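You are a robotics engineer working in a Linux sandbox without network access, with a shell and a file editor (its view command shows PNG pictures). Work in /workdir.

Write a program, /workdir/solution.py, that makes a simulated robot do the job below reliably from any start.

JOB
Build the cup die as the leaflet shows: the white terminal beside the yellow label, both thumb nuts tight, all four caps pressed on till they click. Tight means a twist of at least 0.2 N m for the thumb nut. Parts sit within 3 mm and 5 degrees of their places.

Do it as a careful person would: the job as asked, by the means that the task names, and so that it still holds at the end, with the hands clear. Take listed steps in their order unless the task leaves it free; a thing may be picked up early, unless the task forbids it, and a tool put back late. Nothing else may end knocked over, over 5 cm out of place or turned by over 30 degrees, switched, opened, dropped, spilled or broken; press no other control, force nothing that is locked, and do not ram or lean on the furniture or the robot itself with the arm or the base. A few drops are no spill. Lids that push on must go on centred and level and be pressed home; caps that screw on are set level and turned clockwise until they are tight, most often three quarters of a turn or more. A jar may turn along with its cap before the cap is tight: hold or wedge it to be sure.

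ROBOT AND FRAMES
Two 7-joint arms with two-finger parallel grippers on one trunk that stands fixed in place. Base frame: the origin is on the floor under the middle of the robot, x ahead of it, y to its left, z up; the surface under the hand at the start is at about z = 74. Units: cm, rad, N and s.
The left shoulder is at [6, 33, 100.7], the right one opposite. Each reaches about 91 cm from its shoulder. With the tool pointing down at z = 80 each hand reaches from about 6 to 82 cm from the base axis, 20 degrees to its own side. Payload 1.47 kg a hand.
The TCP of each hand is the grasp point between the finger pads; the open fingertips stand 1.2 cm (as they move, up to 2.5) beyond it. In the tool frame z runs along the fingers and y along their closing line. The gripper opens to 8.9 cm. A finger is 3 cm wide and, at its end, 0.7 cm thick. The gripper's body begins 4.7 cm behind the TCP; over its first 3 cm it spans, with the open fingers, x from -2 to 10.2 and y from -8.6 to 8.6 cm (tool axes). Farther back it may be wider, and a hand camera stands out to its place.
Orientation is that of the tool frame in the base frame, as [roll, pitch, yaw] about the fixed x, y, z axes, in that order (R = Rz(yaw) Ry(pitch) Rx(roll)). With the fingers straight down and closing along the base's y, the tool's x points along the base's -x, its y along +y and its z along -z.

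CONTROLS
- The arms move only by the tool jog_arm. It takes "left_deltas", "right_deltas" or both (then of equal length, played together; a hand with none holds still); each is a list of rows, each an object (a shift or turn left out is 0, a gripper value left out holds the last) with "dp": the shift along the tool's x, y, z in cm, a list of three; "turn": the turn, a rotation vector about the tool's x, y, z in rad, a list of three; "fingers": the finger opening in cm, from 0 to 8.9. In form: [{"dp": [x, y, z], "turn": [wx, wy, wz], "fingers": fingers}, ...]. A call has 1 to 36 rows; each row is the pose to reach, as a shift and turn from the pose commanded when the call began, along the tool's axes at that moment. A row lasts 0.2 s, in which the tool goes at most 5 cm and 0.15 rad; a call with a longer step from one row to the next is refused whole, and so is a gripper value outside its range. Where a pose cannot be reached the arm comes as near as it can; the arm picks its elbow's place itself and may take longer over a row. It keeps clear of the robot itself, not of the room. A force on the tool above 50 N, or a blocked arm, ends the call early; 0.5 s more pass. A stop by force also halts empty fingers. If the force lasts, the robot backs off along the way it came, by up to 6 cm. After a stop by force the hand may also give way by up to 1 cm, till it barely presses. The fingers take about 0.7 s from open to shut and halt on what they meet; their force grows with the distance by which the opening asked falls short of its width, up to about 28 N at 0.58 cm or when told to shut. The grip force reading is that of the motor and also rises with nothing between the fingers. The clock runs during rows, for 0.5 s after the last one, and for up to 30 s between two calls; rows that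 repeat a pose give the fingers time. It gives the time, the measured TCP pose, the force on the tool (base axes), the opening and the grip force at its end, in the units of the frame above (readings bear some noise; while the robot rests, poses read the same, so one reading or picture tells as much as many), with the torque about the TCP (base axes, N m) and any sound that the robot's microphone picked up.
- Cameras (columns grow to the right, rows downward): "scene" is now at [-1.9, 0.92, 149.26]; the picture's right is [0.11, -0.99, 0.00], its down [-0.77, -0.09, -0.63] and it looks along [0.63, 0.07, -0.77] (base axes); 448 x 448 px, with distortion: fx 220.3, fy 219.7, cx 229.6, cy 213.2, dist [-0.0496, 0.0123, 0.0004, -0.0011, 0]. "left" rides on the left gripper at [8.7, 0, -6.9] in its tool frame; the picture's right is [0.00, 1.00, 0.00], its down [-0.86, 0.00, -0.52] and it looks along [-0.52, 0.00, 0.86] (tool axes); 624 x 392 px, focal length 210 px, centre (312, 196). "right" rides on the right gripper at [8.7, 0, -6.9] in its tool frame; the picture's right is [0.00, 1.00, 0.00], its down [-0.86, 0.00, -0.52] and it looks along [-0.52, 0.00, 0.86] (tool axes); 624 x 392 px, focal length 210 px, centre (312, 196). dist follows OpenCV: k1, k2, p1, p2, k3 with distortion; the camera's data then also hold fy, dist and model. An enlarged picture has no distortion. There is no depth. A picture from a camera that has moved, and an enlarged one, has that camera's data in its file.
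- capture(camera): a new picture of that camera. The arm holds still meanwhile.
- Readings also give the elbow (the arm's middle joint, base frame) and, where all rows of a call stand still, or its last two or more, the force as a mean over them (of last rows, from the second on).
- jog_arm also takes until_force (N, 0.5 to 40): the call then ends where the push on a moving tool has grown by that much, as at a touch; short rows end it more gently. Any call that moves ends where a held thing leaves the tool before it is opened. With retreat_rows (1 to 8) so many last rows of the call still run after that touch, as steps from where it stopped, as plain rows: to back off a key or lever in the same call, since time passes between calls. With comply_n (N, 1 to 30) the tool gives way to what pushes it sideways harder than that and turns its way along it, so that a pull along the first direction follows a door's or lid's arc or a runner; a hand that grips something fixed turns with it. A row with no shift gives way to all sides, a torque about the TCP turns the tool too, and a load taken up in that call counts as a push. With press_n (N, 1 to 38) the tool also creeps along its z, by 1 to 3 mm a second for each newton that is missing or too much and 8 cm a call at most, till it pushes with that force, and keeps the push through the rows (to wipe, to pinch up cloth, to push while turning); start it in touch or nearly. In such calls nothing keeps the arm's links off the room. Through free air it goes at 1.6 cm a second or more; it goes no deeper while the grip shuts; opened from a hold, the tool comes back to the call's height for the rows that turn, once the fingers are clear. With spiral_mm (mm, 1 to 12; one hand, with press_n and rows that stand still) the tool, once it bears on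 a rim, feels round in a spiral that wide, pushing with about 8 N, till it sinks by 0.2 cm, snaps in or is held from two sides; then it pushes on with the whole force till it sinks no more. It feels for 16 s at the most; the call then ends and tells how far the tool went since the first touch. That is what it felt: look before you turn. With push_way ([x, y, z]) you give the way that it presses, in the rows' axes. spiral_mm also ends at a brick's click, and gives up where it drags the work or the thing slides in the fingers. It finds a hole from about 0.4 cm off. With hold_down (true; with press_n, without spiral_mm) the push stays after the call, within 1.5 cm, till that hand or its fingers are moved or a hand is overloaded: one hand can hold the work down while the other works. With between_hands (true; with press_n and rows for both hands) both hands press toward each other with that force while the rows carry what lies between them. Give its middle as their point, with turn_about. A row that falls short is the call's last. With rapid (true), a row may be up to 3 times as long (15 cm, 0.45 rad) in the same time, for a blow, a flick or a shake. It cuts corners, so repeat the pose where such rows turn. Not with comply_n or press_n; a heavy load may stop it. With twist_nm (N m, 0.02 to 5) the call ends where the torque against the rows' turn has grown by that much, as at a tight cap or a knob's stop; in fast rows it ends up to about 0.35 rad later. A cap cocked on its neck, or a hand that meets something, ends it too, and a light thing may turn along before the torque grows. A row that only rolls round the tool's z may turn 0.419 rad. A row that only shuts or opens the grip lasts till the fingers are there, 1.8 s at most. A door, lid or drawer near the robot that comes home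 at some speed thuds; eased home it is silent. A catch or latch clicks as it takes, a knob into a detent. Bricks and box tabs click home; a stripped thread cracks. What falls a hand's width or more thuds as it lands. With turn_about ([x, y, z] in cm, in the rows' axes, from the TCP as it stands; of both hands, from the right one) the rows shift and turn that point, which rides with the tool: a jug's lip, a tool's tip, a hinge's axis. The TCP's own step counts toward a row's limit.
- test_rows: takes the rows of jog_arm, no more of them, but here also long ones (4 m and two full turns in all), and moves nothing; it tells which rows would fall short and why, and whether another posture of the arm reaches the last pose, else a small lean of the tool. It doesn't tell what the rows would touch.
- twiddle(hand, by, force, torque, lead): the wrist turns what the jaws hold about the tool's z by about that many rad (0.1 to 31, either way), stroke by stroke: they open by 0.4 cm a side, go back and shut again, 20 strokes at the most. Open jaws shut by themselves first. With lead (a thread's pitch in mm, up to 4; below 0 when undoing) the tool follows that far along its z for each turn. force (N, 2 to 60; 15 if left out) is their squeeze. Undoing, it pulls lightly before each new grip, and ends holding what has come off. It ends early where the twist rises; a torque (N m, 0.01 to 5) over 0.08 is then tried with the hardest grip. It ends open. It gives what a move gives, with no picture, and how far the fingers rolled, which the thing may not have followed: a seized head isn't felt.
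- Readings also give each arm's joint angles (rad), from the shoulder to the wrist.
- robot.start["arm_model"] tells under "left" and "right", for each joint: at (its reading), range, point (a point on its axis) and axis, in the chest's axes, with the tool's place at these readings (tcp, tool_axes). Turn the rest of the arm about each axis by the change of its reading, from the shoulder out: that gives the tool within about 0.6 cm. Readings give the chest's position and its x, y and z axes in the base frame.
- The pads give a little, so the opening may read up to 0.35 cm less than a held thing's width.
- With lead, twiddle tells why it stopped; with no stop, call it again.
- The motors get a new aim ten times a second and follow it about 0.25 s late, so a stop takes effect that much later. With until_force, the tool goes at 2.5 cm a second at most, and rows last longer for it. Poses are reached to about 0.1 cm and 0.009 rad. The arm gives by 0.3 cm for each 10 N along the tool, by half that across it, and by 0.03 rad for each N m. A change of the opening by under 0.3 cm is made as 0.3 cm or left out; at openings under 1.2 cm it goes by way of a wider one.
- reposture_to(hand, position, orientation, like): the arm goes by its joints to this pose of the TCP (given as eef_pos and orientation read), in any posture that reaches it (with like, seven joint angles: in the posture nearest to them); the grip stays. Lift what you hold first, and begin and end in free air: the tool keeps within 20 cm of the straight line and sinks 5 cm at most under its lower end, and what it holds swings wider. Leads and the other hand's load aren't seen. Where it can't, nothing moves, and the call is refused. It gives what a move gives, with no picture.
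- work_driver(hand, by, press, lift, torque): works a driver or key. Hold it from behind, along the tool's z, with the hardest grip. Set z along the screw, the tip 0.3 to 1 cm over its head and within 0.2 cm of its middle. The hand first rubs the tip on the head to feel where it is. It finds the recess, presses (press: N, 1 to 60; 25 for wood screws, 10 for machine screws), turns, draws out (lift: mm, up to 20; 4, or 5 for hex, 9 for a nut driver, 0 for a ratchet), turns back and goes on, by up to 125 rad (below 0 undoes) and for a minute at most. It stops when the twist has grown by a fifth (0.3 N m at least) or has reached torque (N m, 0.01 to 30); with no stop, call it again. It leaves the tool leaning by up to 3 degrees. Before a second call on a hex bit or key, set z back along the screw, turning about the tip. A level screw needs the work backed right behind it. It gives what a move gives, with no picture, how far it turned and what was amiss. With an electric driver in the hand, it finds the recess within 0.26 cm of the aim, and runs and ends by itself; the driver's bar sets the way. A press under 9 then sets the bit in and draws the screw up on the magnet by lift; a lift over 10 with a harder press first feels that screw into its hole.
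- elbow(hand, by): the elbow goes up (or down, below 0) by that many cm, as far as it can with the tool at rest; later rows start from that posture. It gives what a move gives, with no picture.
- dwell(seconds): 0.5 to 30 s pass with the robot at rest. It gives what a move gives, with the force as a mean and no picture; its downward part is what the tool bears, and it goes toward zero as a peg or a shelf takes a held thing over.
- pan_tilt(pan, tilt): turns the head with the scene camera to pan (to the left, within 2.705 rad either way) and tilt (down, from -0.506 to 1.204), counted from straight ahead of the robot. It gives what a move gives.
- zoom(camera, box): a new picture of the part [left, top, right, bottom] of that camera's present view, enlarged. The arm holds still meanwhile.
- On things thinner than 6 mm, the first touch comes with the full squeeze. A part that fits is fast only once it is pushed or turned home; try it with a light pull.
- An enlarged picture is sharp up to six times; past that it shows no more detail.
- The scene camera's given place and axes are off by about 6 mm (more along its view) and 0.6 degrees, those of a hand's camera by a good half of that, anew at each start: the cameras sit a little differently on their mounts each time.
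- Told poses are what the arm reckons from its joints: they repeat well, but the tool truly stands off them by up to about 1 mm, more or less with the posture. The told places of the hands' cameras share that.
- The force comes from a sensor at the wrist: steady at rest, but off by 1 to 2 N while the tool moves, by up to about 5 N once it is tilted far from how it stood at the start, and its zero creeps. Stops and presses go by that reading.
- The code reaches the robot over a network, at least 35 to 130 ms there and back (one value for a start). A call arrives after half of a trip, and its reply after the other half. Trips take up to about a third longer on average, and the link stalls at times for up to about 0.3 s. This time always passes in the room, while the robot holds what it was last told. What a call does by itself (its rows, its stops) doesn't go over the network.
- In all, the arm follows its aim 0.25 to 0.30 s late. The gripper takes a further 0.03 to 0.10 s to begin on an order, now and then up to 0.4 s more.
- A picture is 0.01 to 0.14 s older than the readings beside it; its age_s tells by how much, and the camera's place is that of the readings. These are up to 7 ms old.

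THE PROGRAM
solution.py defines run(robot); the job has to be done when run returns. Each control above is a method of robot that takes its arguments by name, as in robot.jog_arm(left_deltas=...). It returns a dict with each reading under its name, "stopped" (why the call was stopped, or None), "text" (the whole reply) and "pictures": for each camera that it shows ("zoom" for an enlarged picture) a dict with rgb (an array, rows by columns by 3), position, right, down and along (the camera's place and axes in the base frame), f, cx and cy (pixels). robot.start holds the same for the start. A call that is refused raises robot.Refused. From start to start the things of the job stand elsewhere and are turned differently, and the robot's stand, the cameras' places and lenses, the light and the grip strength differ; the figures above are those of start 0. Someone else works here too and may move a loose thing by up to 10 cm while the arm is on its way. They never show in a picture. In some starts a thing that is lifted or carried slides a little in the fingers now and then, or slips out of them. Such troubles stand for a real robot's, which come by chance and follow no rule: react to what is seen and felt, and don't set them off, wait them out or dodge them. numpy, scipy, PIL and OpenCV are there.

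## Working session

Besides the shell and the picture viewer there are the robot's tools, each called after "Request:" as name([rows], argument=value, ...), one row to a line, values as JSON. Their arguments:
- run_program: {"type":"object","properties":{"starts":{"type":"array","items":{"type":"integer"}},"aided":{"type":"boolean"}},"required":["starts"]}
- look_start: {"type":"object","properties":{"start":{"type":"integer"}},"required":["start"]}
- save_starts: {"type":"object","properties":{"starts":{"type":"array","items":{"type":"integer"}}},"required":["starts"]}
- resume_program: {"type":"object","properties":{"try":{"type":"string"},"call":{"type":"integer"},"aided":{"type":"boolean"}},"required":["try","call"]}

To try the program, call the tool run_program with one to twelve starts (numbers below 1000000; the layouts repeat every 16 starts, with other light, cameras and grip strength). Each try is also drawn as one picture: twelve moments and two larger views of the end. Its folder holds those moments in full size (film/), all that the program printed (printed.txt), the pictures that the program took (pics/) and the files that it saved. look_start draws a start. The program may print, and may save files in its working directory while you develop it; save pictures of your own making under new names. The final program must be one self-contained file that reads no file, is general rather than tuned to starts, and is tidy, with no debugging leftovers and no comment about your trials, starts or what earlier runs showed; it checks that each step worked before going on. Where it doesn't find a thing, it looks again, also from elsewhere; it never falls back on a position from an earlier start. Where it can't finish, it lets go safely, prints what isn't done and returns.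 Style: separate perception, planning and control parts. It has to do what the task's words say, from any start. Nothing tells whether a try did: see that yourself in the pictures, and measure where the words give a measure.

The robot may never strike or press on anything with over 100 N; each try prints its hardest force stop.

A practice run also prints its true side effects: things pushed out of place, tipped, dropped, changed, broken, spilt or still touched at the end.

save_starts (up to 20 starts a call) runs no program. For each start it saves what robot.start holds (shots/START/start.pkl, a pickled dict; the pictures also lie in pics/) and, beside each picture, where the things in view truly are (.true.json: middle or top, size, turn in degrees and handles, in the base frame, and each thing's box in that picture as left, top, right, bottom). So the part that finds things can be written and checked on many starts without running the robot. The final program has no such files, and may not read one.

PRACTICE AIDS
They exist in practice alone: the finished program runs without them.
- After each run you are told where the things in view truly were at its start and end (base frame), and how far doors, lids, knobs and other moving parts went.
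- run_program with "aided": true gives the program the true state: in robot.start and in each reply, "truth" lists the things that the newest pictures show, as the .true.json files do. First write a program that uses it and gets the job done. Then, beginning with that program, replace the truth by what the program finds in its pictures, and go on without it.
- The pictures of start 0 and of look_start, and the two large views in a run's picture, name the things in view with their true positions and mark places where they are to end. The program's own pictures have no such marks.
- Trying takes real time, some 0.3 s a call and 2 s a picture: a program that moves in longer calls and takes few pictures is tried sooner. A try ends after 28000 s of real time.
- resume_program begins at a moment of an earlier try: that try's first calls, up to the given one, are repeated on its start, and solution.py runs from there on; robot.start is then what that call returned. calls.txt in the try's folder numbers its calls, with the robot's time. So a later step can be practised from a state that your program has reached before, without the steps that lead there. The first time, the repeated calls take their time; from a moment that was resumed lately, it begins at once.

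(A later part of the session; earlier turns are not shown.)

```bash
cd /workdir; cat src/e_world.py src/f_kin.py
```

```text
class Relief:
    """Heights of the table and of the given things on it, seen from above."""

    CELL, CORNER, CELLS = 0.25, np.array([0, -90]), np.array([480, 720])

    def __init__(self, table, things):
        self.heights = np.full(self.CELLS, table, np.float32)
        for thing in things:
            points = apply(thing.pose, thing.kind.shape.skin(self.CELL))
            np.maximum.at(self.heights, self.cells(points), points[:, 2].astype(np.float32))
        self.grown = {}

    def cells(self, points):
        index = np.clip(((points[..., :2] - self.CORNER) / self.CELL).astype(int), 0, self.CELLS - 1)
        return index[..., 0], index[..., 1]

    def under(self, points, margin=0.25):
        """The greatest height within `margin` of each point."""
        if margin not in self.grown:
            size = 2 * round(margin / self.CELL) + 1
            self.grown[margin] = cv2.dilate(self.heights, cv2.getStructuringElement(cv2.MORPH_ELLIPSE, (size, size)))
        return self.grown[margin][self.cells(points)]


class World:
    """What is known of the table and the things on it."""

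    AREA = np.array([(24, -60), (90, 60)])
    SURE = 0.42     # the merit from which a match counts

    def __init__(self):
        self.table = 74.0
        self.things = []
        self.base = None

    def others(self, *without):
        return [thing for thing in self.things if thing not in without]

    def screens(self, *without):
        return [thing for thing in self.others(*without) if thing.kind is not TRAY]

    def relief(self, *without):
        return Relief(self.table, self.others(*without))

    def loose(self, kind):
        return [thing for thing in self.things if thing.kind is kind and thing.loose]

    def built(self):
        """The base and the parts that are in their places on it."""
        return [self.base] + [thing for thing in self.things if thing.kind.levels and not thing.loose]

    def sight_die(self, views, reach=0.2, without=None):
        """Corrects the place of the die, which may slide on the tray as a whole; gives whether it was seen."""
        parts, shape, old = [thing for thing in self.built() if thing is not without], Shape(), self.base.pose
        for part in parts:
            shape.join(part.kind.shape, *origin(inverse(old) @ part.pose)[::2])
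        die, screens = Thing(Kind("die", shape, "steel"), old), self.screens(*parts)
        if reach > 1:
            shifts = np.arange(-reach, reach, 0.8)
            frames = moved(old, origin(old), grid(shifts, shifts, [0], [0], [0], np.arange(-0.5, 0.51, 0.1)))
            merits = [edge_share(shape, some, views, 0.4, stride=len(shape.points) // 80)
                      for some in np.array_split(frames, 40)]
            die.pose, reach = frames[np.concatenate(merits).argmax()], 0.5
        frame, share = locate(die, views, reach * np.array([1, 1, 0.015, 0.0025, 0.0025, 0.05]), screens)
        if share > self.SURE:
            change = np.r_[origin(frame) - origin(old), turn_of(frame @ inverse(old))] * (1, 1, 0, 0, 0, 1)
            for thing in self.built():
                thing.pose = moved(thing.pose, origin(old), change)
        return share > self.SURE

    def spots(self, step, middle=None, reach=99, on_die=False):
        """Free places at which a thing may rest; with `on_die`, also those on top of the fixed things."""
        low, high = self.AREA if middle is None else np.clip([middle[:2] - reach, middle[:2] + reach], *self.AREA)
        spots = grid(np.arange(low[0], high[0], step), np.arange(low[1], high[1], step), [0.0])
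        ground = [thing for thing in self.things if thing.kind is TRAY or (on_die and not thing.loose)]
        spots[:, 2] = Relief(self.table, ground).under(spots, 0)
        return spots[self.relief().under(spots) < spots[:, 2] + (2 if on_die else 0.3)]

    def settled(self, thing):
        """The pose in which a thing comes to rest where it is. A plate may lean on an edge."""
        shape, axis, relief = thing.kind.shape, thing.pose[:3, 2], self.relief(thing)
        if thing.kind.round:
            angle = np.arccos(np.sign(axis[2])) if abs(axis[2]) > 0.7 else shape.lying
            level = np.cos(angle) * Z + np.sin(angle) * unit(axis * (1, 1, 0))
            points = apply(thing.pose, shape.points)
            flat = moved(thing.pose, points[points[:, 2].argmin()], np.r_[0, 0, 0, swing(axis, level)])
            return raised(flat, relief.under(thing.centre, 0) - apply(flat, shape.points)[:, 2].min())
        flat = pose(turn=swing(axis, Z)) @ thing.pose
        low, high = shape.boxes[0]
        sole = rotate(flat, grid(*(np.arange(low[i] + 0.1, high[i], 0.25) for i in range(2)), [0]))
        middle = place(thing.pose, high[2] * Z)
        heights = relief.under(middle + sole, 0)
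        height, *slope = linprog([1, 0, 0], -np.c_[np.ones(len(sole)), sole[:, :2]], -heights, bounds=(None, None)).x
        leaning = pose(turn=swing(Z, unit(Z - (*slope, 0)))) @ pose(turn=turn_of(flat))
        return pose((*(middle - high[2] * leaning[:3, 2])[:2], height)) @ leaning

    def refine(self, thing, views):
        """Corrects the pose of a resting thing; gives the merit of the match."""
        kind, screens = thing.kind, self.screens(thing)
        thing.pose, share = locate(thing, views, play(kind), screens)
        if kind.levels and not (kind is PILLAR and thing.pose[2, 2] > 0.7):
            rest = replace(thing, pose=self.settled(thing))
            if norm(rest.centre - thing.centre) < 1:
                frame = fit(rest, views, play(kind) * (1, 1, 0.05, 0.3, 0.3, 1), screens)
                other = edge_share(kind.shape, frame[None], views, 0.07, screens)[0]
                if other > share - 0.15:
                    thing.pose, share = frame, max(share, other)
        return share * looks_right(kind, thing.pose[None], views)[0]

    def flip(self, thing, view, merit):
        """Turns a stray round part end for end if that agrees better with a close view; gives whether it did."""
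        other = thing.flipped()
        if thing.kind.round and not thing.kind.reversible and thing.stray:
            self.things.remove(thing)
            if self.refine(other, [view]) > merit + 0.03:
                thing.pose = other.pose
            self.things.append(thing)
        thing.stray = False
        return thing.pose is other.pose

    def taken(self, thing):
        """Whether a like thing is already known in that place."""
        return any(other.kind is thing.kind and norm(other.centre - thing.centre) < 0.8 * max(thing.kind.width, 2)
                   for other in self.others(thing))

    def best_match(self, kind, frames, views):
        """Refines the likeliest of the given poses; gives the thing if one of them is a match."""
        stride, tolerance = max(1, len(kind.shape.points) // 60), 0.25 if kind.round else 0.5
        merits = looks_right(kind, frames, views) * edge_share(kind.shape, frames, views, tolerance, self.screens(), stride)
        best, best_merit = None, self.SURE
        for _ in range(6):
            if merits.max(initial=0) < 0.8 * best_merit:
                break
            thing = Thing(kind, frames[merits.argmax()], loose=bool(kind.levels))
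            alike = norm(turn_of(frames @ inverse(thing.pose))) < 0.3
            merits[alike & (norm(origin(frames) - origin(thing.pose)) < 1)] = 0
            merit = self.refine(thing, views)
            if merit > best_merit and not self.taken(thing):
                best, best_merit = thing, merit
        return best

    def search(self, kind, views, middle=None, reach=99, tumbled=False):
        """Looks for one more thing of a kind in the pictures, and takes note of it if it is there."""
        thing = self.search_holders(views, middle, reach) if kind is PILLAR else None
        if thing is None and (tumbled or kind is not PILLAR):
            turns = attitudes(kind, tumbled)
            spots = self.spots(0.4 if kind.round else 0.7, middle, reach, on_die=tumbled and middle is not None)
            if kind is BASE:
                spots += TRAY.shape.high[2] * Z
            thing = self.best_match(kind, np.concatenate([suggest(kind, view, spots, turns) for view in views]), views)
        if thing:
            self.things.append(thing)
        return thing

    def search_holders(self, views, middle, reach):
        """A pillar that stands in a holder and isn't known yet."""
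        if sum(thing.kind is HOLDER for thing in self.things) < len(BUSHES):
            self.search(HOLDER, views, middle, reach)
        for holder in self.things:
            pillar = Thing(PILLAR, holder.pose, loose=True)
            if holder.kind is HOLDER and not self.taken(pillar):
                pillar.pose, share = locate(pillar, views, (0.1, 0.1, 0.1, 0.015, 0.015, 0.01), self.screens())
                if share > self.SURE:
                    return pillar
        return None

    def forget(self, thing):
        """Drops a thing that isn't where it was; a pillar's holder has gone with it."""
        self.things = [other for other in self.others(thing)
                       if other.kind is not HOLDER or norm(origin(other.pose) - origin(thing.pose)) > 1]

    def search_furniture(self, views):
        """Finds the tray under the base and the leaflet behind it; both stand square to the base."""
        self.table = origin(self.base.pose)[2] + BASE.shape.low[2] - TRAY.shape.high[2]
        ground = pose((*origin(self.base.pose)[:2], self.table), turn_of(self.base.pose)[2] * Z)
        easel = raised(spin(X, 60 * DEG) @ pose(-LEAFLET.shape.low[1] * Y), 0.4)
        for kind, stance, depths in ((TRAY, pose(), (-12, 12)), (LEAFLET, easel, (10, 45))):
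            frames = ground @ pose(grid(np.arange(-20, 21), np.arange(*depths, 0.7), [0])) @ stance
            thing = self.best_match(kind, frames, views)
            if thing is None:
                return False
            if kind is TRAY:
                thing.pose = pose((*origin(thing.pose)[:2], self.table), turn_of(thing.pose)[2] * Z)
            self.things.append(thing)
        return True

    def seat(self, step):
        return self.base.pose @ pose((step.x, 0, step.z))

    def sight_seat(self, step, view):
        """The seat of a step's part, in line with the thing that guides it in."""
        seat, lean = self.seat(step), 0.012 if step.guide.round else 0.0005
        guide = min((thing for thing in self.built() if thing.kind is step.guide),
                    key=lambda thing: norm(origin(thing.pose) - origin(seat)))
        frame, share = locate(guide, [view], (0.1, 0.1, 0.003, lean, lean, 0.004), self.screens(guide))
        return frame @ inverse(guide.pose) @ seat if share > self.SURE else seat

    def sight_part(self, step, view):
        """The pose of a step's part on the die, anywhere between its way in and its seat; None if it isn't there."""
        kind, screens, lean = step.kind, self.screens(step.part), 0.01 if step.kind.round else 0.02
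        gaps = np.arange(0, step.depth + 0.3, 0.15)
        frames = raised(self.seat(step), gaps)
        merits = edge_share(kind.shape, frames, [view], 0.15, screens) - 0.1 * (gaps > step.slack)
        frame, share = locate(Thing(kind, frames[merits.argmax()]), [view], (0.06, 0.06, 0.2, lean, lean, 0.01), screens)
        return frame if share > 0.55 else None

    def sight_held(self, thing, view, guess):
        """The pose in the tool's frame at which a held thing seems to be, or None."""
        seen, screens, axes = Thing(thing.kind, view.tool @ guess), self.screens(thing), view.tool[:3, :3]
        frame, share = locate(seen, [view], SLID / 5, screens, axes)
        if share < 0.8:
            frame, share = max((frame, share), locate(seen, [view], SLID, screens, axes), key=lambda found: found[1])
        return inverse(view.tool) @ fit(seen, [view], SLID, screens, axes, frame) if share > self.SURE else None
# ======================================================================================
# Planning
# ======================================================================================


class Arm:
    """Kinematics of one arm, solved with the elbow straight up."""

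    FREE = [0, 1, 3, 4, 5, 6]

    def __init__(self, model, chest):
        self.rest = np.array(model["at"])
        self.limits = np.array(model["range"])
        self.points = apply(chest, model["point"])
        self.axes = unit(rotate(chest, model["axis"]))
        self.tool = chest @ pose_from_axes(model["tcp"], model["tool_axes"])
        self.shoulder = self.points[1]
        self.sense = np.sign(self.axes[0][2])

    def forward(self, joints):
        """Tool pose, joint places and joint axes for each row of joint angles."""
        frame = np.broadcast_to(np.eye(4), (len(joints), 4, 4))
        points, axes = [], []
        for point, axis, angle in zip(self.points, self.axes, (joints - self.rest).T):
            points.append(place(frame, point))
            axes.append(frame[:, :3, :3] @ axis)
            frame = frame @ (pose(point) @ spin(axis, angle) @ pose(-point))
        return frame @ self.tool, np.stack(points, 1), np.stack(axes, 1)

    def solve(self, tools):
        """Joint angles, whether they reach each tool pose within the limits, and the joints' places."""
        tools = tools.reshape(-1, 4, 4)
        wrist = origin(tools) - 22 * tools[:, :3, 2] - self.shoulder
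        azimuth = np.arctan2(wrist[:, 1], wrist[:, 0])
        joints = np.tile([0, 0.3, 0, 1.7, 0, 1.1, 0.0], (len(tools), 1))
        joints[:, 0] = self.sense * azimuth
        joints[:, 6] = self.sense * wrap(azimuth + np.pi - lean_and_heading(tools)[1])
        for _ in range(16):
            now, points, axes = self.forward(joints)
            error = np.c_[(origin(tools) - origin(now)) / 30, turn_of(tools @ inverse(now))]
            effect = np.concatenate([np.cross(axes, origin(now)[:, None] - points) / 30, axes], -1)[:, self.FREE]
            step = np.linalg.solve(effect @ np.swapaxes(effect, 1, 2) + 1e-3 * np.eye(6), effect @ error[..., None])
            joints[:, self.FREE] += step[..., 0] / np.maximum(1, np.abs(step).max(1) / 0.4)
            joints[:, 3] = np.maximum(joints[:, 3], 0.55)
        joints[:, 6] = wrap(joints[:, 6])
        return joints, norm(error) < 2e-3, points

    def strain(self, tools):
        """How awkward each tool pose is for the arm; infinite where it is out of reach."""
        joints, reached, _ = self.solve(tools)
        stretch, fold, wrist, roll = joints[:, 3], joints[:, 3], np.abs(joints[:, 5]), np.abs(joints[:, 6])
        reached &= (fold < 2.75) & (roll < 2.75) & (np.abs(joints[:, 4]) < 2.4) & (joints[:, 5] > -1.4)
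        excess = [2 * (0.85 - stretch), 2 * (fold - 2.5), 2 * (0.35 - wrist), 1.5 * (roll - 2.2)]
        return np.where(reached, np.maximum(excess, 0).sum(0) + 0.05 * roll, np.inf)
```

```bash
cd /workdir; cat src/g_plan.py src/h_hand.py
```

```text
def probes(width, held=None, hold=None, pitch=0.7):
    """Points on the hand, and on a thing held at the pose `hold`, in the tool's frame."""
    points = gripper(round(width, 1), True).shape.skin(pitch)
    return points if held is None else np.r_[points, apply(hold, held.kind.shape.skin(pitch))]


def headroom(relief, tools, points, margin):
    """For each tool pose, the least height of the points over whatever lies within `margin` of them."""
    chunks = [apply(chunk, points) for chunk in np.array_split(tools, len(tools) // 200 + 1)]
    return np.concatenate([(chunk[..., 2] - relief.under(chunk, margin)).min(1) for chunk in chunks])


def hand_costs(arm, relief, tools, width, opening, rise):
    """What it costs to have the hand at each pose around a thing that wide, and `rise` above it."""
    shape, tools = tools.shape[:-2], tools.reshape(-1, 4, 4)
    shut = probes(width)
    points = np.r_[probes(opening), shut[shut[:, 2] > 0]]
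    points = points[(points[:, 2] > -9) | (np.arange(len(points)) % 5 == 0)]
    costs, left = np.full(len(tools), np.inf), np.flatnonzero(tools[:, 2, 2] < -0.05)
    left = left[norm(origin(tools[left]) - 20 * tools[left, :3, 2] - arm.shoulder) < 80]
    left = left[headroom(relief, tools[left], points[points[:, 2] > 0], 0.25) > 0.06]
    left = left[headroom(relief, tools[left], points, 0.25) > 0.06]
    if len(left):
        crowding = sum(0.5 * (headroom(relief, tools[left], points, margin) < 0.06) for margin in (0.5, 1.0, 1.75))
        crowding += 3 * np.maximum(1 - headroom(relief, tools[left], points[points[:, 2] < -3], 0.75), 0)
        lean = angle_between(tools[left, :3, 2], -Z)
        costs[left] = crowding + 2 * lean + np.maximum(arm.strain(tools[left]), arm.strain(raised(tools[left], rise)))
    return costs.reshape(shape)


def symmetries(kind):
    """Turns of a thing after which it is as good as before."""
    return spin(Z, around(24 if kind.round else 2 if kind.reversible else 1))


@lru_cache(maxsize=None)
def grasps(kind):
    """Tool poses in a thing's frame at which the fingers can hold it, and what each costs."""
    depth, tip = min(0.9, kind.width / 2 - 0.35), fingertip(kind.width)
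    levels = np.array(kind.levels)
    if kind.round:
        level, tilt = grid(range(len(levels)), np.array([-30, -15, -8, 0, 8, 15, 30]) * DEG).T
        tools = tool_pose(np.outer(levels[level.astype(int)] + depth, Z), 0.0, tilt) @ pose((depth - tip) * Z)
        return tools, 0.2 * level
    length = kind.shape.high[0]
    level, offset, end, tilt, roll = grid(range(len(levels)), np.linspace(-0.6, 0.6, 7) * length,
                                          around(1 if kind.reversible else 2), np.arange(-30, 46, 15) * DEG,
                                          np.arange(-10, 11, 5) * DEG).T
    tools = pose(np.outer(offset, X), np.outer(roll, X)) @ tool_pose((0, 0, 0), end, tilt)
    corners = apply(tools, grid((-1.5, 1.5), (-kind.width / 2, kind.width / 2), [tip])).reshape(-1, 2, 2, 3)
    lowest = np.take_along_axis(corners, corners[..., 2].argmin(1)[:, None, :, None], 1)[:, 0]
    tools = raised(tools, levels[level.astype(int)] - lowest[..., 2].max(1))
    tools = pose(np.outer(offset - (lowest[..., 0].mean(1) + corners[..., 0].mean((1, 2))) / 2, X)) @ tools
    costs = 0.2 * level + 0.45 * np.abs(offset) + 12 * np.abs(roll) + 1.5 * np.abs(tilt)
    if kind is HEATER:
        costs[offset > 2] = np.inf      # the terminal is in the way
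    return tools, costs


@lru_cache(maxsize=None)
def turning_grasps(kind):
    """Grasps from any side of a round thing, each costed with the best way to set it down from there."""
    length, tip = kind.shape.high[2], fingertip(kind.width)
    along, depth, tilt = grid(np.linspace(-0.5, length + 0.5, 10), (0.2, 0.45, 0.7, 1.1), around(36)).T
    tools = tool_pose(np.outer(along, Z), 0.0, tilt) @ pose(np.outer(depth - tip, Z))
    heights = np.arange(0.05, length, 0.1)
    across, _, down = np.moveaxis(apply(inverse(tools), np.outer(heights, Z)), -1, 0)
    inside = np.minimum(1.6 - np.abs(across), tip - down)       # how far the thing's axis lies within the pads
    excess = 2 * kind.shape.radii(heights) - kind.width
    bearing = 0.1 * np.sum((inside > 0.25) & (np.abs(excess) < 0.1), 1)
    usable = (bearing > 0.45) & ~np.any((inside > -0.6) & (excess > 0.1), 1) & (down.min(1) > -3.5)
    costs = 1 / bearing[usable] + 0.1 * np.abs(along[usable] - length / 2)
    return tools[usable], costs + releases(kind, inverse(tools[usable]))[1].min(0)


def releases(kind, holds):
    """Attitudes in which a held round thing can be let go on level ground, for all tilts of the hand, and their
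    costs. Let go near enough to upright, it rights itself; on its side it needs one more grasp."""
    shape, tilts = kind.shape, np.arange(-85, 86, 5) * DEG
    tools = tool_pose((0, 0, 0), 0.0, tilts)
    frames = tools[:, None] @ holds
    lowest = np.array([apply(each, shape.points[::3])[..., 2].min(-1) for each in frames])
    room = apply(tools, probes(kind.width + 0.8))[..., 2].min(1)[:, None] - lowest
    angle = np.arccos(np.clip(np.abs(frames[..., 2, 2]) if kind.reversible else frames[..., 2, 2], -1, 1))
    tipping, askew = np.arctan2(shape.drums[0][2], shape.centre[2]), np.abs(angle - np.pi / 2)
    costs = np.select([angle < 0.55 * tipping, askew < 0.5], [2 * angle / tipping, 10 + 2 * askew], 20 - angle)
    drop = np.maximum(0.25 - room, 0)
    costs += np.abs(tilts)[:, None] + 2 * np.maximum(0.8 - room, 0) + np.where(drop < 0.7, 4 * drop, np.inf)
    frames[..., :3, 3] -= place(frames, shape.centre) * (1, 1, 0) + (lowest - drop)[..., None] * Z
    return frames, costs


def centred(hold, kind):
    """A thing's pose in the tool's frame once the fingers have squared it up and taken it to the middle."""
    if kind.round:
        turn = swing(hold[:3, 2], unit(hold[:3, 2] * (1, 0, 1)))
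    else:
        turn = swing(hold[:3, 1], np.sign(hold[1, 1]) * Y)
    hold = moved(hold, fingertip(kind.width) * Z, np.r_[0, 0, 0, turn])
    return pose(-hold[1, 3] * Y) @ hold


@dataclass
class Pick:
    cost: float
    hand: object
    tool: np.ndarray
    direct: bool        # whether the thing can go straight to its place from this grasp


DETOUR = 4     # what it costs to set a thing down and take it again


def opening_for(kind):
    return kind.width + 1.4


def plan_pick(hands, world, thing, seat, rise):
    """The best way to take a thing: so that it can go to its seat, or else to a better place for a new grasp."""
    kind, relief, plans = thing.kind, world.relief(thing), []
    tumbled = kind.round and thing.pose[2, 2] < 0.7
    tools, costs = turning_grasps(kind) if tumbled else grasps(kind)
    picks = thing.pose @ symmetries(kind)[:, None] @ tools
    likely = (np.abs(picks[..., 2, 1]) < 0.3) & (picks[..., 2, 2] < -0.6) & np.isfinite(costs)
    central = (np.abs(origin(tools)[:, 0]) < 3.5) & (costs < 3) & (tools[:, 2, 2] < -kind.upright) & (not tumbled)
    for hand in hands:
        pick_costs = np.full(likely.shape, np.inf)
        pick_costs[likely] = hand_costs(hand.arm, relief, picks[likely], kind.width, opening_for(kind), 5)
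        pick_costs += costs + (0.3 if hand.parked else 0.03 * norm(turn_of(picks @ inverse(hand.tool))))
        put_costs = np.full(len(tools), np.inf)
        put_costs[central] = hand_costs(hand.arm, relief, seat @ symmetries(kind)[:, None] @ tools[central],
                                        kind.width, kind.width + 0.8, rise).min(0)
        total = pick_costs + np.minimum(put_costs, DETOUR)
        best = np.unravel_index(total.argmin(), total.shape)
        plans.append(Pick(total[best], hand, picks[best], put_costs[best[1]] < DETOUR))
    best = min(plans, key=lambda plan: plan.cost)
    return best if np.isfinite(best.cost) else None


def plan_put(hand, world, goals, rise, extra=0.0):
    """Of the poses that the held thing may be brought to, the one that suits the hand best, and its cost."""
    kind, tools = hand.held.kind, goals @ inverse(hand.hold)
    relief = world.relief(hand.held)
    costs = np.minimum(*(hand_costs(hand.arm, relief, raised(tools, drop), kind.width, kind.width + 0.8, rise)
                         + 3 * drop for drop in (0.0, 0.4)))
    costs += extra + 0.05 * norm(turn_of(tools @ inverse(hand.tool)))
    return (goals[costs.argmin()], costs.min()) if np.isfinite(costs).any() else (None, np.inf)


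def plan_rest(hands, hand, world, seat):
    """A free place near the robot to set the held thing down, the right way up if that can be done."""
    kind, relief = hand.held.kind, world.relief(hand.held)
    spots = grid(np.arange(34, 70, 2.0), np.arange(-40, 41, 2.0), [0.0])
    spots[:, 2] = relief.under(spots)
    spots = spots[(spots[:, 2] < world.table + 1.5) & (norm((spots - hand.arm.shoulder)[:, :2]) < 64)]
    inserter = min((each.arm.shoulder for each in hands), key=lambda shoulder: norm(shoulder - origin(seat)))
    reach = (spots - inserter) * (1, 1, 0)
    costs = 0.03 * norm(spots - hand.held.centre) + 0.2 * np.maximum(np.abs(norm(reach) - 50) - 10, 0)
    costs += sum(relief.under(spots, kind.width / 2 + margin) > spots[:, 2] + 0.3 for margin in (2, 3, 5))
    stances, stance_costs = releases(kind, hand.hold[None]) if kind.round else (pose()[None, None], np.zeros((1, 1)))
    options = []
    for index in np.argsort(stance_costs[:, 0]):
        least = stance_costs[index, 0]
        if not np.isfinite(least) or any(cost < least + 2 for _, cost in options):
            break
        goals = pose(spots)[:, None] @ spin(Z, around(24)) @ stances[index, 0]
        sole = apply(goals, kind.shape.skin(1.5)[::3])
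        ground = spots[:, 2, None, None]
        level = np.all((relief.under(sole, 1.0) < ground + 0.3) & (relief.under(sole, 0) > ground - 0.3), -1)
        lengthwise = np.abs(np.sum(goals[..., :3, 2] * unit(reach)[:, None], -1)) * (least > 10)
        extra = (least + costs[:, None] + 2 * lengthwise)[level]
        some = np.argsort(extra, kind="stable")[:1000]
        options.append(plan_put(hand, world, goals[level][some], 3, extra[some]))
    return min(options, key=lambda option: option[1], default=[None])[0]


def plan_reach(hands, relief, point, width):
    """A hand, and a pose at which it points straight down with its fingertips, that far apart, at a point."""
    tools = tool_pose(point + fingertip(width) * Z, around(24))
    costs = [hand_costs(hand.arm, relief, raised(tools, 0.3), width, width + 1.4 * (width > 0), 3) + 2 * hand.parked
             + 0.1 * norm(turn_of(tools @ inverse(hand.tool))) for hand in hands]
    which, best = np.unravel_index(np.argmin(costs), np.shape(costs))
    return hands[which], tools[best]


def plan_view(hand, world, point, distance, heading=np.pi, tilt=20 * DEG):
    """A tool pose from which the camera sees a point past the fingers, near the wished heading and tilt."""
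    turns, tilts = grid(wrap(around(24)), np.arange(-15, 51, 5) * DEG).T
    tools = tool_pose((0, 0, 0), heading + turns, tilts)
    tools[:, :3, 3] = point - place(tools @ CAMERA_MOUNT, distance * unit(Z - 0.16 * Y))
    costs = np.abs(turns) + 2 * np.abs(tilts - tilt) + hand.arm.strain(tools)
    costs[headroom(world.relief(), tools, probes(hand.width, pitch=1.5), 2.0) < 2] = np.inf
    return tools[costs.argmin()] if np.isfinite(costs.min()) else None


def glide(start, goal, shares, turn=None):
    """Poses between two tool poses; the heading changes by `turn`, else the short way."""
    (lean, heading), (last_lean, last_heading) = lean_and_heading(start), lean_and_heading(goal)
    turn = wrap(last_heading - heading) if turn is None else turn
    places = origin(start) + np.outer(shares, origin(goal) - origin(start))
    return pose(places, lean + np.outer(shares, last_lean - lean)) @ tool_pose((0, 0, 0), heading + shares * turn)


def paced(path, stride, turn=0.13):
    """Rows along a finely drawn path that start and end gently, at most `stride` and `turn` apart."""
    steps = inverse(path[:-1]) @ path[1:]
    clock = np.r_[0, np.cumsum(np.maximum(norm(origin(steps)) / stride, norm(turn_of(steps)) / turn) + 1e-9)]
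    if clock[-1] < 1e-3:
        return path[-1:]
    speeds = np.ones(int(clock[-1]) + 2)
    speeds[[0, -1]] = 0.5
    marks = np.interp(np.cumsum(speeds) / speeds.sum() * clock[-1], clock, np.arange(len(path)))
    before = np.minimum(marks.astype(int), len(steps) - 1)
    shares = (marks - before)[:, None]
    return path[before] @ pose(shares * origin(steps[before]), shares * turn_of(steps[before]))


def straight(start, goal, stride):
    return paced(glide(start, goal, np.linspace(0, 1, 12)), stride)


def jiggle(frame, size, kind):
    """Poses that rub a part to and fro through `frame`, in ever new directions, under a light push."""
    clock = np.arange(1, 21)
    fade = np.minimum(1, (clock[-1] - clock) / 2)
    way = np.c_[np.cos(clock / 6), np.sin(clock / 6), 0 * clock]
    shifts = (size * fade * np.sin(clock))[:, None] * way - 0.15 * Z
    twists = 0.5 * size / kind.shape.high[0] * fade * np.sin(clock / 1.45) * (not kind.round)
    return frame @ pose(shifts, np.outer(twists, Z))


def plan_route(hand, world, goal, clearance, stride):
    """Rows that go straight up, over everything in the way as low as `clearance` allows, and straight down."""
    relief, start = world.relief(hand.held), hand.tool
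    points = probes(hand.width, hand.held, hand.hold)
    joints, _, _ = hand.arm.solve(goal)
    wanted = hand.arm.sense * (hand.joints[6] - joints[0, 6])
    turn = wanted + wrap(lean_and_heading(goal)[1] - lean_and_heading(start)[1] - wanted)
    shares, routes = np.linspace(0, 1, 61), []
    inward = unit((hand.arm.shoulder - (origin(start) + origin(goal)) / 2) * (1, 1, 0))
    for late, bow in grid((0, -0.6, 0.6), (0, 6, 14)):
        path = glide(start, goal, np.clip((shares - max(late, 0)) / (1 - abs(late)), 0, 1), turn)
        path[:, :3, 3] = origin(glide(start, goal, shares)) + bow * np.outer(np.sin(np.pi * shares), inward)
        heights = origin(path)[:, 2] + clearance - headroom(relief, path, points, 1.25)
        heights[[0, -1]] = np.maximum(heights[[0, -1]], origin(path[[0, -1]])[:, 2])
        gone = np.r_[0, np.cumsum(norm(np.diff(apply(path, points[::40])[..., :2], axis=0)).max(1))]
        heights = np.max(heights - 1.2 * np.maximum(np.abs(gone - gone[:, None]) - 1.5, 0), 1)
        path[:, 2, 3] = np.minimum(np.maximum.accumulate(heights), np.maximum.accumulate(heights[::-1])[::-1])
        misses = np.sum(~hand.arm.solve(path[::3])[1])
        routes.append((misses, len(routes), path))
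        if not misses:
            break
    path = min(routes)[2]
    return np.concatenate([straight(start, path[0], stride * 0.6), paced(path, stride), straight(path[-1], goal, stride * 0.6)])


# ======================================================================================
# Control
# ======================================================================================


class Mishap(Exception):
    """Something went wrong that a new attempt may mend."""


class Hand:
    """One arm with its gripper and camera."""

    GIVE = 0.05     # cm by which the arm yields to an upward push of 1 N
    SLANT = 0.35    # and the share of that by which it yields outward

    def __init__(self, robot, side):
        start = robot.start
        self.robot, self.side, self.reply = robot, side, start
        self.arm = Arm(start["arm_model"][side], pose_from_axes(start["chest position"], start["chest axes"]))
        self.lens = Lens()
        self.first_view = View(start["pictures"][side], self.lens, self.width)
        self.bias = np.zeros(3)         # from the told TCP to that which goes with the camera's told place
        self.tool = self.reckoned()     # the pose that was last commanded
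        self.held = self.hold = None    # the thing in the fingers, and its pose in the tool's frame
        self.seen = None                # that pose as a picture tells it, distance and all
        self.clicked = False            # whether a click was heard since this was last reset
        self.parked = False

    def call(self, control, **arguments):
        try:
            return getattr(self.robot, control)(**arguments)
        except self.robot.Refused as refusal:
            raise Mishap(f"the robot refused a call ({refusal})") from refusal

    def read(self, name):
        return self.reply[f"{self.side}_{name}"]

    @property
    def width(self):
        return float(np.clip(self.read("gripper_width"), 0, 8.9))

    @property
    def joints(self):
        return self.read("joint angles")

    @property
    def wrench(self):
        return np.r_[self.read("force"), self.read("moment")]

    @property
    def loaded(self):
        """Whether the fingers still stand as far apart as the held thing is wide."""
        return self.held is not None and abs(self.width - self.held.kind.width + 0.1) < 0.35

    def reckoned(self):
        return pose(self.read("eef_pos") + self.bias, Rotation.from_euler("xyz", self.read("orientation")).as_rotvec())

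    def resync(self):
        """Takes the pose at which the tool has stopped as the commanded one."""
        now = self.reckoned()
        self.tool = now if norm(turn_of(now @ inverse(self.tool))) > 0.015 else pose(origin(now), turn_of(self.tool))

    def follow(self, path, fingers=None, **options):
        """Moves through the poses, one a row; gives whether it got to the end."""
        for chunk in np.array_split(path, (len(path) + 35) // 36):
            steps = inverse(self.tool) @ chunk
            rows = [{"dp": shift.tolist(), "turn": turn.tolist()} for shift, turn in zip(origin(steps), turn_of(steps))]
            if fingers is not None:
                rows = [dict(row, fingers=float(fingers)) for row in rows]
            self.reply = self.call("jog_arm", **{f"{self.side}_deltas": rows}, **options)
            self.clicked |= any(sound in str(self.reply.get("heard")) for sound in ("snap", "click"))
            self.tool = chunk[-1]
            if self.reply["stopped"]:
                self.resync()
                return False
        return True

    def move(self, path, fingers=None):
        """Moves through free air and comes to rest."""
        goal, self.parked = path[-1], False
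        for _ in range(2):
            if not self.follow(np.r_[path, [goal]], fingers):
                break
            miss = inverse(goal) @ self.reckoned()
            if norm(origin(miss)) < 0.3 and norm(turn_of(miss)) < 0.03:
                return
            self.resync()
            path = straight(self.tool, goal, 1.5)
        raise Mishap(f"the {self.side} hand was stopped on its way")

    def shift(self, goal, stride=1.5):
        self.move(straight(self.tool, goal, stride))

    def feel(self, goal, force, stride=0.3):
        """Moves slowly toward a pose till the push has grown by `force`; gives how far short it stopped."""
        self.follow(straight(self.tool, goal, stride), until_force=force)
        self.resync()
        return float(norm(origin(goal) - origin(self.tool)))

    def grip(self, opening):
        self.follow(self.tool[None], opening)

    def push(self, force, travel):
        """Pushes straight down, keeping side forces off, till the push or the way is that great or something
        clicks; then takes the push off."""
        idle, start = self.wrench[:3], origin(self.reckoned())[2]
        slant = self.SLANT * unit((self.arm.shoulder - origin(self.tool)) * (1, 1, 0))
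        for _ in range(16):
            load, left = self.wrench[:3] - idle, origin(self.reckoned())[2] - start + travel
            if self.clicked or load[2] > force or left < 0.05:
                break
            down = np.clip(min((force + 1 - load[2]) * self.GIVE, left), 0.15, 0.45)
            shift = down * (slant * (load[2] > 2) - Z) + 0.03 * load * (1, 1, 0)
            if not self.follow(straight(self.tool, pose(shift) @ self.tool, 0.2)):
                break
        self.follow(straight(self.tool, pose(origin(self.reckoned()), turn_of(self.tool)), 0.5))

    def spiral(self, force, millimetres):
        """Feels round for a hole under the held thing, then pushes it in."""
        self.follow(np.repeat(self.tool[None], 10, 0), press_n=force, spiral_mm=millimetres,
                    push_way=(-self.tool[2, :3]).tolist())
        self.resync()

    def reposture(self, goal):
        """Goes by the joints to a pose in free air, with the elbow straight up."""
        angles = Rotation.from_matrix(goal[:3, :3]).as_euler("xyz")
        self.reply = self.call("reposture_to", hand=self.side, position=origin(goal).tolist(),
                               orientation=angles.tolist(), like=self.arm.solve(goal)[0][0].tolist())
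        self.tool = goal
        self.resync()

    def twiddle(self, angle, **options):
        """Turns what is between the fingers; gives whether it withstood the torque asked for."""
        self.reply = self.call("twiddle", hand=self.side, by=angle, **options)
        self.resync()
        return "torque asked" in str(self.reply["stopped"])

    def picture(self, point, span):
        """An enlarged picture, `span` cm wide around a point."""
        plain = self.first_view
        seen = place(inverse(self.tool @ CAMERA_MOUNT @ self.lens.error), point)
        scale = plain.focal / max(seen[2], 1)
        half = plain.size / 2 * np.clip(span * scale / plain.size[0], 1 / 6, 1)
        middle = np.clip(plain.middle + scale * seen[:2], half, plain.size - half)
        reply = self.call("zoom", camera=self.side, box=np.r_[middle - half, middle + half].tolist())
        view = View(reply["pictures"]["zoom"], self.lens, self.width)
        self.tool, self.bias = view.tool, origin(view.tool) - self.read("eef_pos")
        if self.held:
            self.held.pose = self.tool @ self.hold
        return view

    def picture_held(self):
        shape = self.held.kind.shape
        return self.picture(place(self.tool @ self.hold, shape.centre), 5 + 5 * shape.radius)

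    def reset_lens(self, table):
        """Forgets the camera's calibration, and takes its colour cast from the grey table in front of the robot."""
        view, self.lens.error = self.first_view, pose()
        pixels = view.project(grid(np.arange(26, 46), np.arange(-40, 41), [table]))[0]
        grey = np.median(view.rgb[view.lookup(pixels[view.holds(pixels)])], 0)
        self.lens.grey = grey / grey[1]
```

```bash
cd /workdir; cat src/i_job.py
```

```text
class Arms:
    """Both arms. One of them works at a time, while the other waits at its own side."""

    OPEN = 8.9

    def __init__(self, robot):
        self.world = World()
        self.hands = [Hand(robot, side) for side in ("left", "right")]

    def nearest_hand(self, point):
        """The hand that is over a point, else the one that gets there more easily."""
        def cost(hand):
            if not hand.parked and norm((origin(hand.tool) - point)[:2]) < 10:
                return 0
            return norm((hand.arm.shoulder - point)[:2]) + 10 * hand.parked

        return min(self.hands, key=cost)

    def park(self, hand):
        """Takes an empty hand up and out to its own side."""
        if hand.parked:
            return
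        side, height = np.sign(hand.arm.shoulder[1]), self.world.table + 30
        if origin(hand.tool)[2] < height - 6:
            heading = lean_and_heading(hand.tool)[1]
            reach = origin(hand.tool) - hand.arm.shoulder
            spot = hand.arm.shoulder + reach * min(1, 55 / norm(reach[:2]))
            hand.move(plan_route(hand, self.world, tool_pose((*spot[:2], height - 4), heading), 9, 4.5))
        hand.reposture(tool_pose((30, 52 * side, height), -140 * DEG * side))
        hand.parked = True

    def travel(self, hand, goal, fingers=None, low=False):
        """Takes a hand to a pose, with the other one out of its way. A load is carried low and slowly."""
        for other in self.hands:
            if other is not hand:
                self.park(other)
        clearance, stride = (2, 2.5) if hand.held or (low and not hand.parked) else (9, 4.5)
        hand.move(plan_route(hand, self.world, goal, clearance, stride), fingers)

    def look(self, hand, point, distance, span, heading=np.pi, tilt=20 * DEG):
        tool = plan_view(hand, self.world, point, distance, heading, tilt)
        if tool is None:
            raise Mishap("there is no place to look from")
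        self.travel(hand, tool, None if hand.held else self.OPEN)
        return hand.picture(point, span)


class Scout(Arms):
    """Takes the cameras where they are needed, and keeps what is known of the table up to date."""

    TILES = [(39, 14, 15), (58, 14, 20), (76, 14, 38), (76, 40, 38), (58, 40, 20), (39, 40, 15)]    # x, |y|, tilt
    ROUND = [(-125, -5, 31), (-65, 30, 28), (0, 10, 32), (65, 35, 25), (125, -5, 31)]       # turn, tilt, distance
    STOCK = [(PUNCH_PLATE, 1), (HEATER, 1), (INSULATOR, 1), (CAVITY, 1), (SPRING, 2), (RING, 2), (PUNCH, 2),
             (PILLAR, 2), (NUT, 2), (PILLAR_CAP, 2), (PLUG, 2), (PUNCH_CAP, 2)]

    def __init__(self, robot):
        super().__init__(robot)
        self.sweeps = 0

    def sweep(self):
        """Pictures of the whole table, each time from another side."""
        heading, self.sweeps = np.pi + 0.7 * np.sin(2 * self.sweeps), self.sweeps + 1
        return [self.look(hand, np.array([x, y * np.sign(hand.arm.shoulder[1]), self.world.table + 1]),
                          38, 42, heading, tilt * DEG) for hand in self.hands for x, y, tilt in self.TILES]

    def calibrate_camera(self, hand):
        base = self.world.base
        point, side = base.centre, np.sign(hand.arm.shoulder[1])
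        toward = np.arctan2(*(hand.arm.shoulder - point)[1::-1])
        views = [self.look(hand, point, distance, 38, toward + side * turn * DEG, tilt * DEG)
                 for turn, tilt, distance in self.ROUND]
        calibrate(hand.lens, base, views, 0.9)
        if calibrate(hand.lens, base, views, 0.15) < 0.6:
            raise Mishap("the pictures of the die base don't agree")

    def survey(self):
        """Finds the die base, calibrates both cameras on it, and finds the parts."""
        self.world = world = World()
        for hand in self.hands:
            hand.reset_lens(world.table)
        views = self.sweep()
        for view in sorted(views, key=lambda view: norm(origin(view.frame)[:2] - (65, 0))):
            world.base = world.base or world.search(BASE, [view])
        if world.base is None:
            raise Mishap("the die base wasn't found")
        world.base.pose = pose(origin(world.base.pose), turn_of(world.base.pose)[2] * Z)
        for hand in reversed(self.hands):
            self.calibrate_camera(hand)
        if not world.search_furniture(views):
            raise Mishap("the tray or the leaflet wasn't found")
        for kind, count in self.STOCK:
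            for _ in range(count):
                world.search(kind, views, tumbled=kind is SPRING)

    def hunt(self, kind, near=None):
        """Finds a part that isn't where it was thought to be: first close by, then all over the table."""
        thing = None
        for heading in (np.pi, np.pi / 2, -np.pi / 2) if near is not None else ():
            point = np.r_[near[:2], self.world.table + 2]
            view = self.look(self.nearest_hand(point), point, 36, 36 + 2.4 * kind.shape.high[0], heading, 30 * DEG)
            thing = self.world.search(kind, [view], point, 13, tumbled=True)
            if thing:
                break
        thing = thing or self.world.search(kind, self.sweep(), tumbled=True)
        if thing is None:
            raise Mishap(f"no {kind.name} was found")
        thing.stray = True

    def hunt_die(self, hand):
        """Finds the die anew after it has been moved."""
        for heading in (np.pi, np.pi / 2, -np.pi / 2):
            if self.world.sight_die([self.look(hand, self.world.base.centre, 40, 55, heading, 30 * DEG)], 12):
                return
        raise Mishap("the die wasn't found again")

    def sight_held(self, hand, view, guess):
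        seen = self.world.sight_held(hand.held, view, guess) if hand.loaded else None
        if seen is None:
            raise Mishap(f"the {hand.held.kind.name} isn't in the fingers as it was")
        return seen

    def check_hold(self, hand, view):
        """Follows how the held thing has slid in the fingers since the last picture; gives by how much."""
        seen = self.sight_held(hand, view, hand.seen)
        before, after = (apply(frame, hand.held.kind.shape.points) for frame in (hand.seen, seen))
        slide = norm(np.cross(after - before, unit(before - origin(CAMERA_MOUNT)))).max()
        if slide > 0.08:
            hand.hold, hand.seen = seen @ inverse(hand.seen) @ hand.hold, seen
            hand.held.pose = hand.tool @ hand.hold
        return slide

    def sight_part(self, step):
        """Looks for a step's part on the die, from where the hand is or else from the side; gives its pose or None."""
        world, shape = self.world, step.kind.shape
        middle, span = place(world.seat(step), shape.centre), 8 + 5 * shape.radius
        hand = self.nearest_hand(middle)
        for turn in (0, 1, -1):
            if not turn and norm((origin(hand.tool) - middle)[:2]) < 3 + shape.radius:
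                top = origin(world.seat(step))[2] + max(step.depth, shape.high[2])
                rise = top + 2 - place(hand.tool, fingertip(hand.width) * Z)[2]
                hand.shift(raised(hand.tool, max(rise, 0)))
                view = hand.picture(middle, span)
            else:
                view = self.look(hand, middle, 20 + shape.radius, span, np.pi + turn, 10 * DEG)
            if world.sight_die([view], without=step.part):
                frame = world.sight_part(step, view)
                if frame is not None:
                    return frame
            elif turn:
                self.hunt_die(hand)
        return None

    def inspect(self, step, slack):
        """Checks that a step's part is on the die, within `slack` of home; else takes note of where it is."""
        world, part = self.world, step.part
        frame = self.sight_part(step)
        gap = np.inf if frame is None else origin(frame)[2] - origin(world.seat(step))[2]
        if gap < slack:
            part.pose = raised(world.seat(step), gap * (gap > HOME))
            return frame
        step.part, part.loose = None, True
        if frame is None:
            world.forget(part)
            self.hunt(step.kind, part.centre)
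        else:
            part.pose = frame
        raise Mishap("it isn't home")


class Job(Scout):
    """The whole job: a survey, then the leaflet's steps one by one, each of them checked."""

    ATTEMPTS = 8

    def __init__(self, robot):
        super().__init__(robot)
        self.steps = leaflet()

    # ---- taking parts ----

    def approach(self, hand, thing, hold):
        """Brings the open fingers just over a thing, looking at it on the way; gives whether it is still there."""
        kind, planned = thing.kind, replace(thing)
        tips = place(thing.pose @ inverse(hold), fingertip(kind.width) * Z)
        top = apply(thing.pose, kind.shape.points)[:, 2].max() - tips[2]
        for height, opening in ((top + 4, self.OPEN), (top + 0.5, opening_for(kind))):
            above = raised(thing.pose @ inverse(hold), height)
            if opening == self.OPEN:
                self.travel(hand, above, opening)
            else:
                hand.move(straight(hand.tool, above, 1.5), opening)
            view = hand.picture(thing.centre, 4 + 3.5 * kind.shape.radius)
            merit = self.world.refine(thing, [view])
            if self.world.flip(thing, view, merit):
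                return False
            if merit < self.world.SURE:
                thing.pose = planned.pose
                self.world.forget(thing)
                self.hunt(kind, thing.centre)
                return False
            if norm(thing.centre - planned.centre) > 0.7:
                return False
        hand.shift(raised(thing.pose @ inverse(hold), top + 0.4))
        return True

    def take(self, step):
        """Takes hold of a part for this step; gives the plan, or None if the part wasn't where it had been."""
        kind, world, seat = step.kind, self.world, self.world.seat(step)
        if not world.loose(kind):
            self.hunt(kind)
        thing = min(world.loose(kind), key=lambda thing: norm(thing.centre - origin(seat)))
        pick = plan_pick(self.hands, world, thing, seat, step.depth + 2.5)
        if pick is None:
            raise Mishap(f"the {kind.name} is out of reach")
        hand, hold = pick.hand, inverse(pick.tool) @ thing.pose
        if not self.approach(hand, thing, hold):
            return None
        if hand.feel(thing.pose @ inverse(hold), 5, 0.5) > 0.4:
            raise Mishap(f"the fingers met something on their way down to the {kind.name}")
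        hand.grip(0)
        hand.held, hand.hold = thing, centred(inverse(hand.tool) @ thing.pose, kind)
        if not hand.loaded:
            hand.held = None
            hand.grip(min(max(hand.width, kind.width) + 1.4, self.OPEN))
            raise Mishap(f"the fingers didn't close on the {kind.name}")
        view = hand.picture_held()
        hand.hold = inverse(hand.tool) @ fit(thing, [view], UNMOVED, world.screens(thing), hand.tool[:3, :3])
        hand.seen = self.sight_held(hand, view, hand.hold)
        return pick

    def let_go(self, hand):
        thing = hand.held
        thing.pose, hand.held = hand.tool @ hand.hold, None
        hand.grip(thing.kind.width + 0.8)

    def set_down(self, hand, step):
        """Sets the held part down on a free place, from which it can be taken anew."""
        thing, goal = hand.held, plan_rest(self.hands, hand, self.world, self.world.seat(step))
        if goal is None:
            raise Mishap("there is no place to set the part down")
        self.travel(hand, raised(goal @ inverse(hand.hold), 2))
        room = headroom(self.world.relief(thing), hand.tool[None], probes(hand.width), 0.25)[0]
        hand.feel(raised(hand.tool, -min(room - 0.15, 3.5)), 4)
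        if not hand.loaded:
            raise Mishap(f"the {thing.kind.name} has slipped")
        self.let_go(hand)
        thing.pose = self.world.settled(thing)
        if thing.kind.reversible and thing.pose[2, 2] < -0.7:
            thing.pose = thing.flipped().pose

    def fetch(self, step):
        """Gets a part into a hand, held so that it can go straight to its place."""
        for _ in range(5):
            pick = self.take(step)
            if pick and pick.direct:
                return pick.hand
            if pick:
                self.set_down(pick.hand, step)
        raise Mishap(f"no good hold on the {step.kind.name}")

    # ---- putting parts in ----

    def line_up(self, hand, step):
        """Brings the held part just over its way in; gives the pose at which it will be home."""
        kind, world = step.kind, self.world
        for _ in range(3):
            goal, _ = plan_put(hand, world, world.seat(step) @ symmetries(kind), step.depth + 2.5)
            if goal is None:
                break
            turn = inverse(world.seat(step)) @ goal
            inward = goal[:3, 1] * np.sign(goal[:3, 1] @ (hand.arm.shoulder - origin(goal)))
            aside = 0.85 * step.entry * inward * (not kind.round)       # a plate would hide the die
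            self.travel(hand, pose(aside + (step.depth + 2.2) * Z) @ goal @ inverse(hand.hold))
            middle = place(hand.tool @ hand.hold, kind.shape.centre)
            view = hand.picture((middle + origin(goal) + step.depth * Z) / 2, 9 + 5 * kind.shape.radius)
            if self.check_hold(hand, view) > 0.6:
                continue
            if not world.sight_die([view]):
                self.hunt_die(hand)
                continue
            goal = world.sight_seat(step, view) @ turn
            for _ in range(3):
                hand.shift(goal @ pose((step.depth + 0.4) * Z) @ inverse(hand.hold))
                if self.check_hold(hand, hand.picture_held()) < 0.15:
                    return goal
        raise Mishap(f"the {kind.name} can't be lined up")

    def lower(self, hand, step, goal):
        """Lowers the part by feel, jiggling it past whatever it catches on; gives how far short it ends."""
        kind, idle, gap, stalls = step.kind, hand.wrench, np.inf, 0
        for _ in range(10):
            hand.feel(goal @ pose((step.rest - 0.35) * Z) @ inverse(hand.hold), 3, 0.2 if kind.round else 0.12)
            if not hand.loaded:
                raise Mishap(f"the {kind.name} has slipped")
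            before, gap = gap, place(inverse(goal) @ hand.tool, origin(hand.hold))[2]
            print("gap %.2f" % gap, hand.wrench - idle)
            stalls = stalls + 1 if gap > before - 0.1 else 0
            engaged = kind.round and gap < step.depth - 0.35
            if gap < step.rest + 0.18 or stalls > 2:
                break
            if engaged and step.fit == "tight":
                hand.push(12, gap)
                break
            goal = moved(goal, origin(hand.tool), np.clip((hand.wrench - idle) * (0.05, 0.05, 0, 0, 0, 0.03), -0.1, 0.1))
            if stalls and engaged:
                hand.push(4 + 6 * stalls, gap - step.rest)
            elif stalls < 2:
                hand.follow(jiggle(goal @ pose(gap * Z), 0.12 * (stalls + 1), kind) @ inverse(hand.hold))
            else:
                hand.spiral(10, 4)
        return gap

    def insert(self, hand, step):
        goal = self.line_up(hand, step)
        hand.clicked = False
        if self.lower(hand, step, goal) > step.slack:
            raise Mishap(f"the {step.kind.name} doesn't go in")
        step.part, step.clicked = hand.held, hand.clicked
        self.let_go(hand)
        step.part.loose = False

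    def tighten(self, step, frame):
        """Screws a nut down till it has withstood the full twist twice running."""
        kind = step.kind
        hand, tool = plan_reach(self.hands, self.world.relief(step.part), place(frame, kind.levels[0] * Z), kind.width)
        self.travel(hand, raised(tool, 2), low=True)
        hand.move(straight(hand.tool, raised(tool, 1.5), 1), kind.width + 1.2)
        if hand.feel(tool, 5) > 0.4:
            raise Mishap("the fingers met something on their way down to the nut")
        firm = []
        for _ in range(10):
            firm.append(hand.twiddle(6.3, torque=0.3) if any(firm) else hand.twiddle(15.7, lead=10 * PITCH, torque=0.3))
            if firm[-2:] == [True, True]:
                return
        raise Mishap("it doesn't get tight")

    def press(self, step, frame):
        """Presses a part home with the shut fingertips: a cap till it clicks, a plug till it is down."""
        top = np.r_[origin(frame)[:2], origin(self.world.seat(step))[2] + step.kind.shape.high[2]]
        hand, tool = plan_reach(self.hands, self.world.relief(step.part), top, 0)
        self.travel(hand, raised(tool, step.depth + 0.5), low=True)
        hand.grip(0)
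        hand.clicked = False
        for force in (28, 46):
            hand.push(force, hand.feel(raised(tool, -0.5), 3, 0.2))
            gap = origin(hand.reckoned())[2] - origin(tool)[2]
            print("pressed", gap, hand.clicked)
            if hand.clicked or (step.fit == "tight" and gap < 0.15):
                step.clicked = hand.clicked
                return
        if step.fit == "snapped":
            raise Mishap("it didn't click")

    # ---- the job as a whole ----

    def recover(self, step):
        """Takes stock after a mishap: the hands come up, and a part that was held is set down or looked for."""
        for hand in self.hands:
            if not hand.parked:
                hand.resync()
                hand.feel(raised(hand.tool, 1), 15, 0.5)
            if hand.loaded:
                self.set_down(hand, step)
            elif hand.held:
                part, hand.held = hand.held, None
                part.pose = hand.tool @ hand.hold
                if norm(origin(inverse(self.world.seat(step)) @ part.pose)[:2]) < 1:
                    step.part, part.loose = part, False
                else:
                    self.world.things.remove(part)
                    self.hunt(step.kind, part.centre)

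    def do(self, step):
        if step.part is None:
            self.insert(self.fetch(step), step)
        frame = self.inspect(step, step.slack)
        if step.fit != "sliding" and not step.clicked:
            (self.tighten if step.fit == "screwed" else self.press)(step, frame)
            self.inspect(step, HOME)
        step.done = True

    def persist(self, name, action, remedy=None):
        """Tries an action again and again; gives whether it worked in the end."""
        for attempt in range(self.ATTEMPTS):
            try:
                if attempt and remedy:
                    remedy()
                action()
                return True
            except Mishap as mishap:
                print(f"{name}: {mishap}")
        return False

    def clear(self):
        """Puts down whatever is still held, and takes both hands away."""
        for hand in self.hands:
            if hand.loaded:
                hand.feel(raised(hand.tool, self.world.table - origin(hand.tool)[2]), 4, 0.5)
                self.let_go(hand)
            hand.held = None
            self.park(hand)

    def build(self):
        if self.persist("survey", self.survey):
            for step in self.steps:
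                if not self.persist(step.name, lambda: self.do(step), lambda: self.recover(step)):
                    self.persist("letting go", lambda: self.recover(step))
                    break
        self.persist("clearing", self.clear)
        missing = [step.name for step in self.steps if not step.done]
        print("Not done: " + ", ".join(missing) if missing else "The cup die is built.")


def run(robot):
    Job(robot).build()
```

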